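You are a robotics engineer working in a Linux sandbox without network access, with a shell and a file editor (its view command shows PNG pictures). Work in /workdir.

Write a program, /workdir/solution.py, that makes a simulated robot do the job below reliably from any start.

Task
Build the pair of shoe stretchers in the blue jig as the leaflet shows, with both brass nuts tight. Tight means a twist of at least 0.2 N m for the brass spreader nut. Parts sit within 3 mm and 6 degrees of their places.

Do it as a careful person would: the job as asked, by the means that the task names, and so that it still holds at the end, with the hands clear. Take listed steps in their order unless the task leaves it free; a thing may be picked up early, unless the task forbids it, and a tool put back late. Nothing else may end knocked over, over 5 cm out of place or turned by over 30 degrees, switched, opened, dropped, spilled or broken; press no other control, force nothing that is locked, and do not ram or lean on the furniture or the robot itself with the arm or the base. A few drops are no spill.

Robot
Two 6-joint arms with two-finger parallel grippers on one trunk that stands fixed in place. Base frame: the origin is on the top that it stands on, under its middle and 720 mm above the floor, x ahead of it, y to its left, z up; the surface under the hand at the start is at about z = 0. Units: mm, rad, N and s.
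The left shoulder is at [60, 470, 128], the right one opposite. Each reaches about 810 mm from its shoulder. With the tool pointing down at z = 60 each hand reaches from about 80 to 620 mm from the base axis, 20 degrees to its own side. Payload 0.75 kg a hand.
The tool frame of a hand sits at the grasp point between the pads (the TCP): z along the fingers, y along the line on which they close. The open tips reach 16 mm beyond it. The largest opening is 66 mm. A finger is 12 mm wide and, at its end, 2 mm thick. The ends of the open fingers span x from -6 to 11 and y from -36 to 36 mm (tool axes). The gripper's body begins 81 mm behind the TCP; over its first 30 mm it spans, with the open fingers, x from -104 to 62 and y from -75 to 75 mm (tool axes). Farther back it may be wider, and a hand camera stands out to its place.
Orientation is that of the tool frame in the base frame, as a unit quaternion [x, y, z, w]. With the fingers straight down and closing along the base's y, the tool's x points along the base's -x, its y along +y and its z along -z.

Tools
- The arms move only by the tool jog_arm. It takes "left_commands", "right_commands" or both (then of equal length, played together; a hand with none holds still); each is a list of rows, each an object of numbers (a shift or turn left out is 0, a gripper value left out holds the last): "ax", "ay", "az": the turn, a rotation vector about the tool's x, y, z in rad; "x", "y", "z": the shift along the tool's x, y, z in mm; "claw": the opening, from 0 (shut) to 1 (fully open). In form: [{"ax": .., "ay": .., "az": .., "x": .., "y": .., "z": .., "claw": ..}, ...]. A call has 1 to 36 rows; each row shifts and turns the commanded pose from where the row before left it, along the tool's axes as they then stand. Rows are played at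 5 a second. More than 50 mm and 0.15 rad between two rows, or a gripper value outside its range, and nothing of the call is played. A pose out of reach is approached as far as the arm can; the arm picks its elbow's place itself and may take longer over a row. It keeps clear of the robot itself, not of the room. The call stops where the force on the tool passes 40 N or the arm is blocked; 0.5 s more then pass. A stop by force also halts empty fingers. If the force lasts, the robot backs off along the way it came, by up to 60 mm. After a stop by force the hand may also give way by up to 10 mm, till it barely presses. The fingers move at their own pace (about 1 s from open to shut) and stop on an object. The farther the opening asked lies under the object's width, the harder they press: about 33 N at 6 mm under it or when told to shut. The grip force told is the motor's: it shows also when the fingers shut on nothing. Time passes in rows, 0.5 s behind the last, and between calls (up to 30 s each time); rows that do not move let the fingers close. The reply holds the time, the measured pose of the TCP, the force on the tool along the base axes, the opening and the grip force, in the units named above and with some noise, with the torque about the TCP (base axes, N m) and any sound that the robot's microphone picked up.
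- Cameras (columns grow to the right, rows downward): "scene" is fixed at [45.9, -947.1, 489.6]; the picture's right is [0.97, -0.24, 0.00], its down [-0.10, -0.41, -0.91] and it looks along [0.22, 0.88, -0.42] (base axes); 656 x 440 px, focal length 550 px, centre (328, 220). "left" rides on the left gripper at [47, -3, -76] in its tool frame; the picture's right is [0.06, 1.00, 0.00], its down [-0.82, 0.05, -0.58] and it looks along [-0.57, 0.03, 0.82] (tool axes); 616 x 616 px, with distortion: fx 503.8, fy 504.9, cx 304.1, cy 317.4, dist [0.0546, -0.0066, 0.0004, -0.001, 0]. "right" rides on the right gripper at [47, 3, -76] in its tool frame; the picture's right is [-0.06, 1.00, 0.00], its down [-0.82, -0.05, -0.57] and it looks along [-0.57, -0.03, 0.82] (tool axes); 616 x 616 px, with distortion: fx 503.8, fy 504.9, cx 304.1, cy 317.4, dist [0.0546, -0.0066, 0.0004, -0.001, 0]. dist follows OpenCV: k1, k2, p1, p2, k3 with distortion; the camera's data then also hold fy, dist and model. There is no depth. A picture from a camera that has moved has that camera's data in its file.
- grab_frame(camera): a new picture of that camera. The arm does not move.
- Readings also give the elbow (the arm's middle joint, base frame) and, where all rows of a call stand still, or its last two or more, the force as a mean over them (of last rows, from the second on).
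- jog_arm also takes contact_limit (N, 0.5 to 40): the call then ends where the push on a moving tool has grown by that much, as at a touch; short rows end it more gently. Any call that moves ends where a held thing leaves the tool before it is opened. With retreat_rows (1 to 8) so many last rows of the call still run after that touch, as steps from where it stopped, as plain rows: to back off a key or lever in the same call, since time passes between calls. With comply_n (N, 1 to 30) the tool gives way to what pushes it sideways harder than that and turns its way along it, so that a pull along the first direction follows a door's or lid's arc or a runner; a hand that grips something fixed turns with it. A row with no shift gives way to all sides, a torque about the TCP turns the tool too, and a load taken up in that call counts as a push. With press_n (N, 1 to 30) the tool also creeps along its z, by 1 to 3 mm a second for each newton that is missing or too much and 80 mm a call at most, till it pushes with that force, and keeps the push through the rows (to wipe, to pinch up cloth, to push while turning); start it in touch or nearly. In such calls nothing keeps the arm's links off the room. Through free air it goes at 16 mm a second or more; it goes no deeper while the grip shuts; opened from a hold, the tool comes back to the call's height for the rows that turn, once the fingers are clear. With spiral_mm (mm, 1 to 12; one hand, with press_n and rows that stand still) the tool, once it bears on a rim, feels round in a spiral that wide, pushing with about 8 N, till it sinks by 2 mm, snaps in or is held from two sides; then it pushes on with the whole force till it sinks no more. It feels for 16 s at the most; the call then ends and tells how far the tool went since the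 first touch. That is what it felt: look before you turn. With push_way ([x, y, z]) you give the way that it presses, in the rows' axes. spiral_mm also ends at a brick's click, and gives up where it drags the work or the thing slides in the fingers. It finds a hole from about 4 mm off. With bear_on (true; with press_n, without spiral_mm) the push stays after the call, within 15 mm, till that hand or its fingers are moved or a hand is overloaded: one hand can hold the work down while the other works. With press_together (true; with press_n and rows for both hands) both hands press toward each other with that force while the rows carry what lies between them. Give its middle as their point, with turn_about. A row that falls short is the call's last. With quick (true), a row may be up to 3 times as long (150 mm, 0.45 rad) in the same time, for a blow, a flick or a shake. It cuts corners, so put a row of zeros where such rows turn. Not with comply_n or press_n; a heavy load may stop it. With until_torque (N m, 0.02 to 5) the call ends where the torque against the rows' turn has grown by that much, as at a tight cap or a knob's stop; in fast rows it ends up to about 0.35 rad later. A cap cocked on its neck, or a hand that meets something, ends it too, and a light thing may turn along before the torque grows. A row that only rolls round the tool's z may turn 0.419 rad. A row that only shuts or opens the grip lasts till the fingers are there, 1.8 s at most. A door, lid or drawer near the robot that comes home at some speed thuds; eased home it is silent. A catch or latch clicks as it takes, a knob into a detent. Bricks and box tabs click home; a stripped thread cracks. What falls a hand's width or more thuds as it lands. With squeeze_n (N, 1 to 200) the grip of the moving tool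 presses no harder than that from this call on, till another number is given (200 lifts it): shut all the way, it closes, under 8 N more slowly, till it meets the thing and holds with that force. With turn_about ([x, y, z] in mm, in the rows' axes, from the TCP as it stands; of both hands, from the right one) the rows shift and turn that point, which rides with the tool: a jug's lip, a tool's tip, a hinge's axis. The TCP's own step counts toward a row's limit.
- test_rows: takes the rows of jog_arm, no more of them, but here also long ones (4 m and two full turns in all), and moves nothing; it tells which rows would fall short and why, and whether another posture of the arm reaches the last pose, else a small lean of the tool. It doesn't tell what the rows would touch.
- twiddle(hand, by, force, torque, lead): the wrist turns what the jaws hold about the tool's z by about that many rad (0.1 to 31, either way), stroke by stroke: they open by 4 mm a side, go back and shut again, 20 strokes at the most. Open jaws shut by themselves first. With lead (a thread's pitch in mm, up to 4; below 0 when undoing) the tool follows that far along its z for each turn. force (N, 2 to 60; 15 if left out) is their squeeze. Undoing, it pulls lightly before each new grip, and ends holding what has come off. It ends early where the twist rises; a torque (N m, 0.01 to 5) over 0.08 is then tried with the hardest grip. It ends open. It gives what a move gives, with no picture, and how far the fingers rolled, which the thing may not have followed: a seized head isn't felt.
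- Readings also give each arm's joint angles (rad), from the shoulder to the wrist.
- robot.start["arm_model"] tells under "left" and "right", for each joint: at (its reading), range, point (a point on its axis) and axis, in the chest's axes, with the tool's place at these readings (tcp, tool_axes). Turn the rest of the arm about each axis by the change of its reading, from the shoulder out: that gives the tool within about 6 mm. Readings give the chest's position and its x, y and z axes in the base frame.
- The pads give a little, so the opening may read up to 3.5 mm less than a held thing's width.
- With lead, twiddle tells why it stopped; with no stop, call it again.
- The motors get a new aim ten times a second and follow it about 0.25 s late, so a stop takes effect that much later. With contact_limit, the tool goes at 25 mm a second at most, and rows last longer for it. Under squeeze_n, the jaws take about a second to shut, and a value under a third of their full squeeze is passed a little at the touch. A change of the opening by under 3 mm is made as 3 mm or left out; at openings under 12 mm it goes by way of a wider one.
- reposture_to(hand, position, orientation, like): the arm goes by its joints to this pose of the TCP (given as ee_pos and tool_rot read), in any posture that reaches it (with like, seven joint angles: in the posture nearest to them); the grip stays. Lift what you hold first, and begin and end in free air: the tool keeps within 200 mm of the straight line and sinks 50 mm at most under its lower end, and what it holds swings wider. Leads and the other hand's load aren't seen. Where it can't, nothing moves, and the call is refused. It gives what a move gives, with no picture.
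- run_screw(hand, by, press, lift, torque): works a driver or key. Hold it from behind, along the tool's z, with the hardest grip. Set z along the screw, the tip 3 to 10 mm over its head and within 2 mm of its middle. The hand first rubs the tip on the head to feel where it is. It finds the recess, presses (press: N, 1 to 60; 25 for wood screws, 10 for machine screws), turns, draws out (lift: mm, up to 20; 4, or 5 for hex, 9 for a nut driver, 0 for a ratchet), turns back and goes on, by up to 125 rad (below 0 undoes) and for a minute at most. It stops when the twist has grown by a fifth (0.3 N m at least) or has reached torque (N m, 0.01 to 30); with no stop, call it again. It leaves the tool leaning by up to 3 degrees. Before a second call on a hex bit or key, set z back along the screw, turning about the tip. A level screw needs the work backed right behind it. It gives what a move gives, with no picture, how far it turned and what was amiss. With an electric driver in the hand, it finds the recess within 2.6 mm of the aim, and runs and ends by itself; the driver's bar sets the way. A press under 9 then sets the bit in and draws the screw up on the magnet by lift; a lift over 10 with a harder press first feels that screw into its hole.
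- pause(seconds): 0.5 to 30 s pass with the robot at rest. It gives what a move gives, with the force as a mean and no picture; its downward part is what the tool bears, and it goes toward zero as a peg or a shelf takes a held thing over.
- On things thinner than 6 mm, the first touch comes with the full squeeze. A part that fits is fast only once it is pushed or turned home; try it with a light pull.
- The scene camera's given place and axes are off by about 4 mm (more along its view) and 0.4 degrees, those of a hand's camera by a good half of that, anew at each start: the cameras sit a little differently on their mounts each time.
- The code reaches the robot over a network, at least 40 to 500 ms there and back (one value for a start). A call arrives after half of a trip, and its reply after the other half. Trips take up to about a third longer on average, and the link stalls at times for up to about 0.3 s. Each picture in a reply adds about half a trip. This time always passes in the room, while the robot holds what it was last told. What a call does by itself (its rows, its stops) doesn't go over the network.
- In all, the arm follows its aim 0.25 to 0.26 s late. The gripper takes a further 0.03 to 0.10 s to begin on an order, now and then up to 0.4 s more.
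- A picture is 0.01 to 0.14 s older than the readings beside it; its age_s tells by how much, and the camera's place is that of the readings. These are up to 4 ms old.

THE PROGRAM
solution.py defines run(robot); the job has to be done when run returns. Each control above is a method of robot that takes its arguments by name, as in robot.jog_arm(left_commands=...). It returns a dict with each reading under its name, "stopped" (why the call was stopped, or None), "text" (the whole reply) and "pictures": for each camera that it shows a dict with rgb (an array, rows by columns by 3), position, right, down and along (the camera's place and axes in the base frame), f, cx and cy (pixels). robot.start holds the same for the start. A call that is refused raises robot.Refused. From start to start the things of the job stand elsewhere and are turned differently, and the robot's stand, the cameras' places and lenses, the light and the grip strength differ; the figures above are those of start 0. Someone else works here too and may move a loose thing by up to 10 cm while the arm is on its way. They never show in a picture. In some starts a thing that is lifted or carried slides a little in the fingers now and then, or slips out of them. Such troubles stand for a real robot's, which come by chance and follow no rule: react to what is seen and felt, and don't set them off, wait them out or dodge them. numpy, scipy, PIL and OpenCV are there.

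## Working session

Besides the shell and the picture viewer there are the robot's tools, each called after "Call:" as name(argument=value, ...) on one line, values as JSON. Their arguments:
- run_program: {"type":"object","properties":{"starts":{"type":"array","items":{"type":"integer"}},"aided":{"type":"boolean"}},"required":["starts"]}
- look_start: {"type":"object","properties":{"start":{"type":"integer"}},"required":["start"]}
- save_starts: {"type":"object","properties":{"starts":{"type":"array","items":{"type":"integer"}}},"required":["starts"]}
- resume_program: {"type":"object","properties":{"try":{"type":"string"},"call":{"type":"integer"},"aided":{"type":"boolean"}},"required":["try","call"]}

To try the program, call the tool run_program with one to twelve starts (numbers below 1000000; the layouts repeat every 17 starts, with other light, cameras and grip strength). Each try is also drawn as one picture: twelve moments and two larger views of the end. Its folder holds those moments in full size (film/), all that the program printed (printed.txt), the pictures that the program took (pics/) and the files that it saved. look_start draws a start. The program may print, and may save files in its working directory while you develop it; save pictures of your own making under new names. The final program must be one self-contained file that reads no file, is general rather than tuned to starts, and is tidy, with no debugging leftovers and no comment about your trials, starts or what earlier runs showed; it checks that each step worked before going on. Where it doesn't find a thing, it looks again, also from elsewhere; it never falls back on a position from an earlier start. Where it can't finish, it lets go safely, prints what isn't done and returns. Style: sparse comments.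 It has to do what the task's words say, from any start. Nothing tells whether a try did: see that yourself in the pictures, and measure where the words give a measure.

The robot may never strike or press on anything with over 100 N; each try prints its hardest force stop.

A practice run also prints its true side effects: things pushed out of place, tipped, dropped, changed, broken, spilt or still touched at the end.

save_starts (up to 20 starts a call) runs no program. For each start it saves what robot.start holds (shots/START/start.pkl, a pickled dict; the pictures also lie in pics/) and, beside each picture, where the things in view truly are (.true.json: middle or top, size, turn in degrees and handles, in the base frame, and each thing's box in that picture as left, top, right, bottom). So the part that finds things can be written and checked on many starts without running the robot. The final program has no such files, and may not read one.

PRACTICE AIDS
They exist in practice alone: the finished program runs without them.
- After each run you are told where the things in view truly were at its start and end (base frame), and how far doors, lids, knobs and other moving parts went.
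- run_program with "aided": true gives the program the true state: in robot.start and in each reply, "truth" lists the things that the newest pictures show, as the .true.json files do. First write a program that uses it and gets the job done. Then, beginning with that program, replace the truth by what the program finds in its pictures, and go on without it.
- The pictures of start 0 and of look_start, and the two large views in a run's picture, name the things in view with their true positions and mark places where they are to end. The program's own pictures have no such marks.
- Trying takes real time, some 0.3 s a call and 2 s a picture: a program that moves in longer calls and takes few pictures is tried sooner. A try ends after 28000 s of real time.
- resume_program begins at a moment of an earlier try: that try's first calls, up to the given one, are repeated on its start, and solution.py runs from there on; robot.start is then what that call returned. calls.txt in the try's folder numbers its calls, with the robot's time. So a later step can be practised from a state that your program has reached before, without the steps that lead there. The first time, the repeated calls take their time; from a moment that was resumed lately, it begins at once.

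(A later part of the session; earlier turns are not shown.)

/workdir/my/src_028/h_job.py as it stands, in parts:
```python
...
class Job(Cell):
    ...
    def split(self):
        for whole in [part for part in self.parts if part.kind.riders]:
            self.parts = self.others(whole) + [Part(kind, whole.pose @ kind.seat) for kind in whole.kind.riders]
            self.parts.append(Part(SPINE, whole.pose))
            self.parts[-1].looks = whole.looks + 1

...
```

```bash
cd /workdir; python3 - <<'E'
import glob,os,cv2,numpy as np
rows=[]
for s,c in ((3008,728),(3011,227),(3016,975)):
    fs=sorted(glob.glob(f'runs/028_start{s}/pics/*.png'),key=lambda f:int(os.path.basename(f).split('_')[0]))[3:]
    grabs=[int(l.split()[0]) for l in open(f'runs/028_start{s}/calls.txt') if 'grab_frame' in l]
    k=sum(g<c for g in grabs)
    row=[]
    for i in range(k-2,k+3):
        im=cv2.resize(cv2.imread(fs[i]),(400,400))
        cv2.putText(im,f'{s} call {grabs[i]} {os.path.basename(fs[i])[-9:-4]} {"before" if i<k else "after"}',(5,20),0,0.6,(0,0,255),2)
        row.append(im)
    rows.append(np.hstack(row))
cv2.imwrite('my/recoveries_028.png',np.vstack(rows))
E
```

```text
(no output)
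```

View /workdir/my/recoveries_028.png

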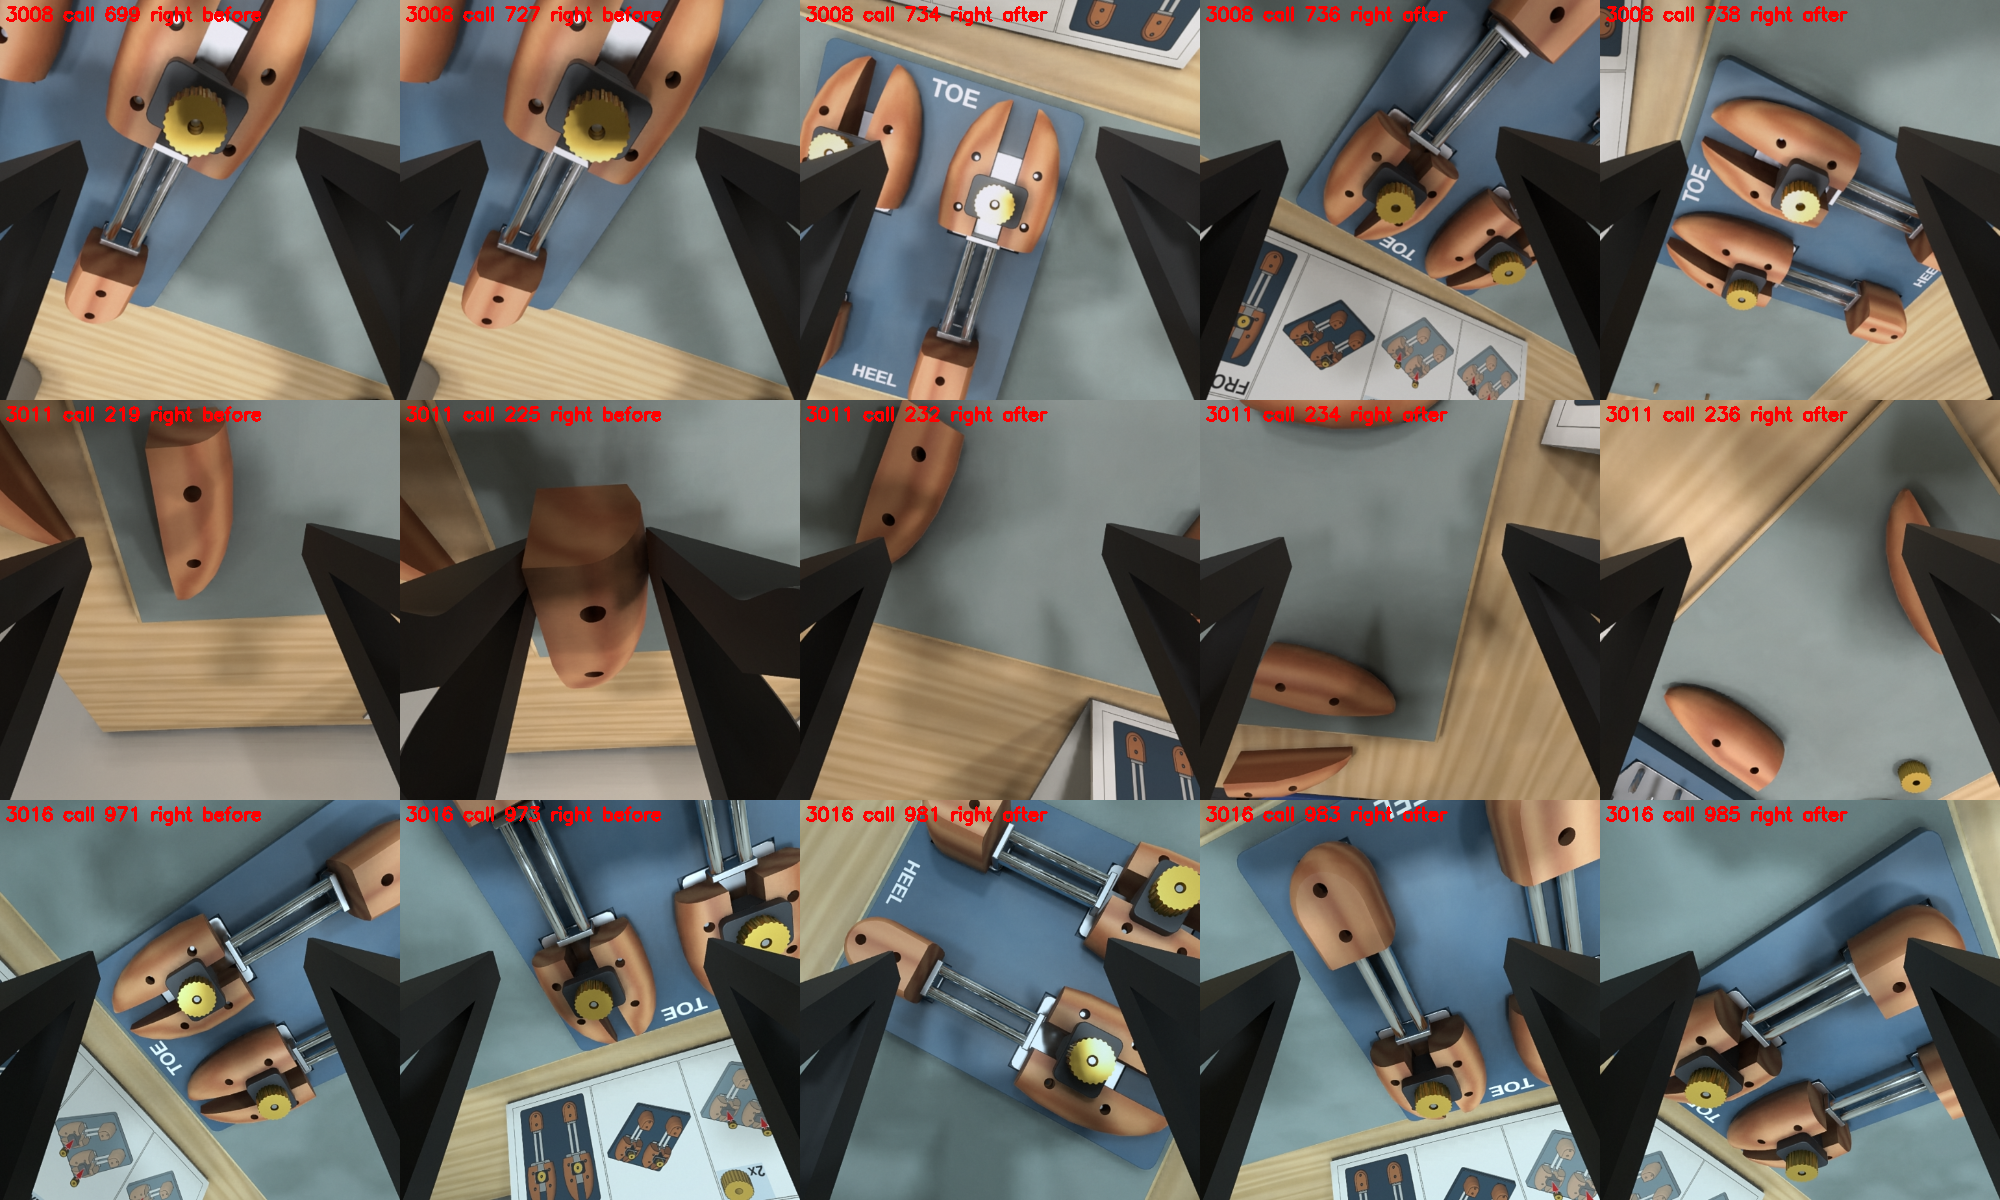

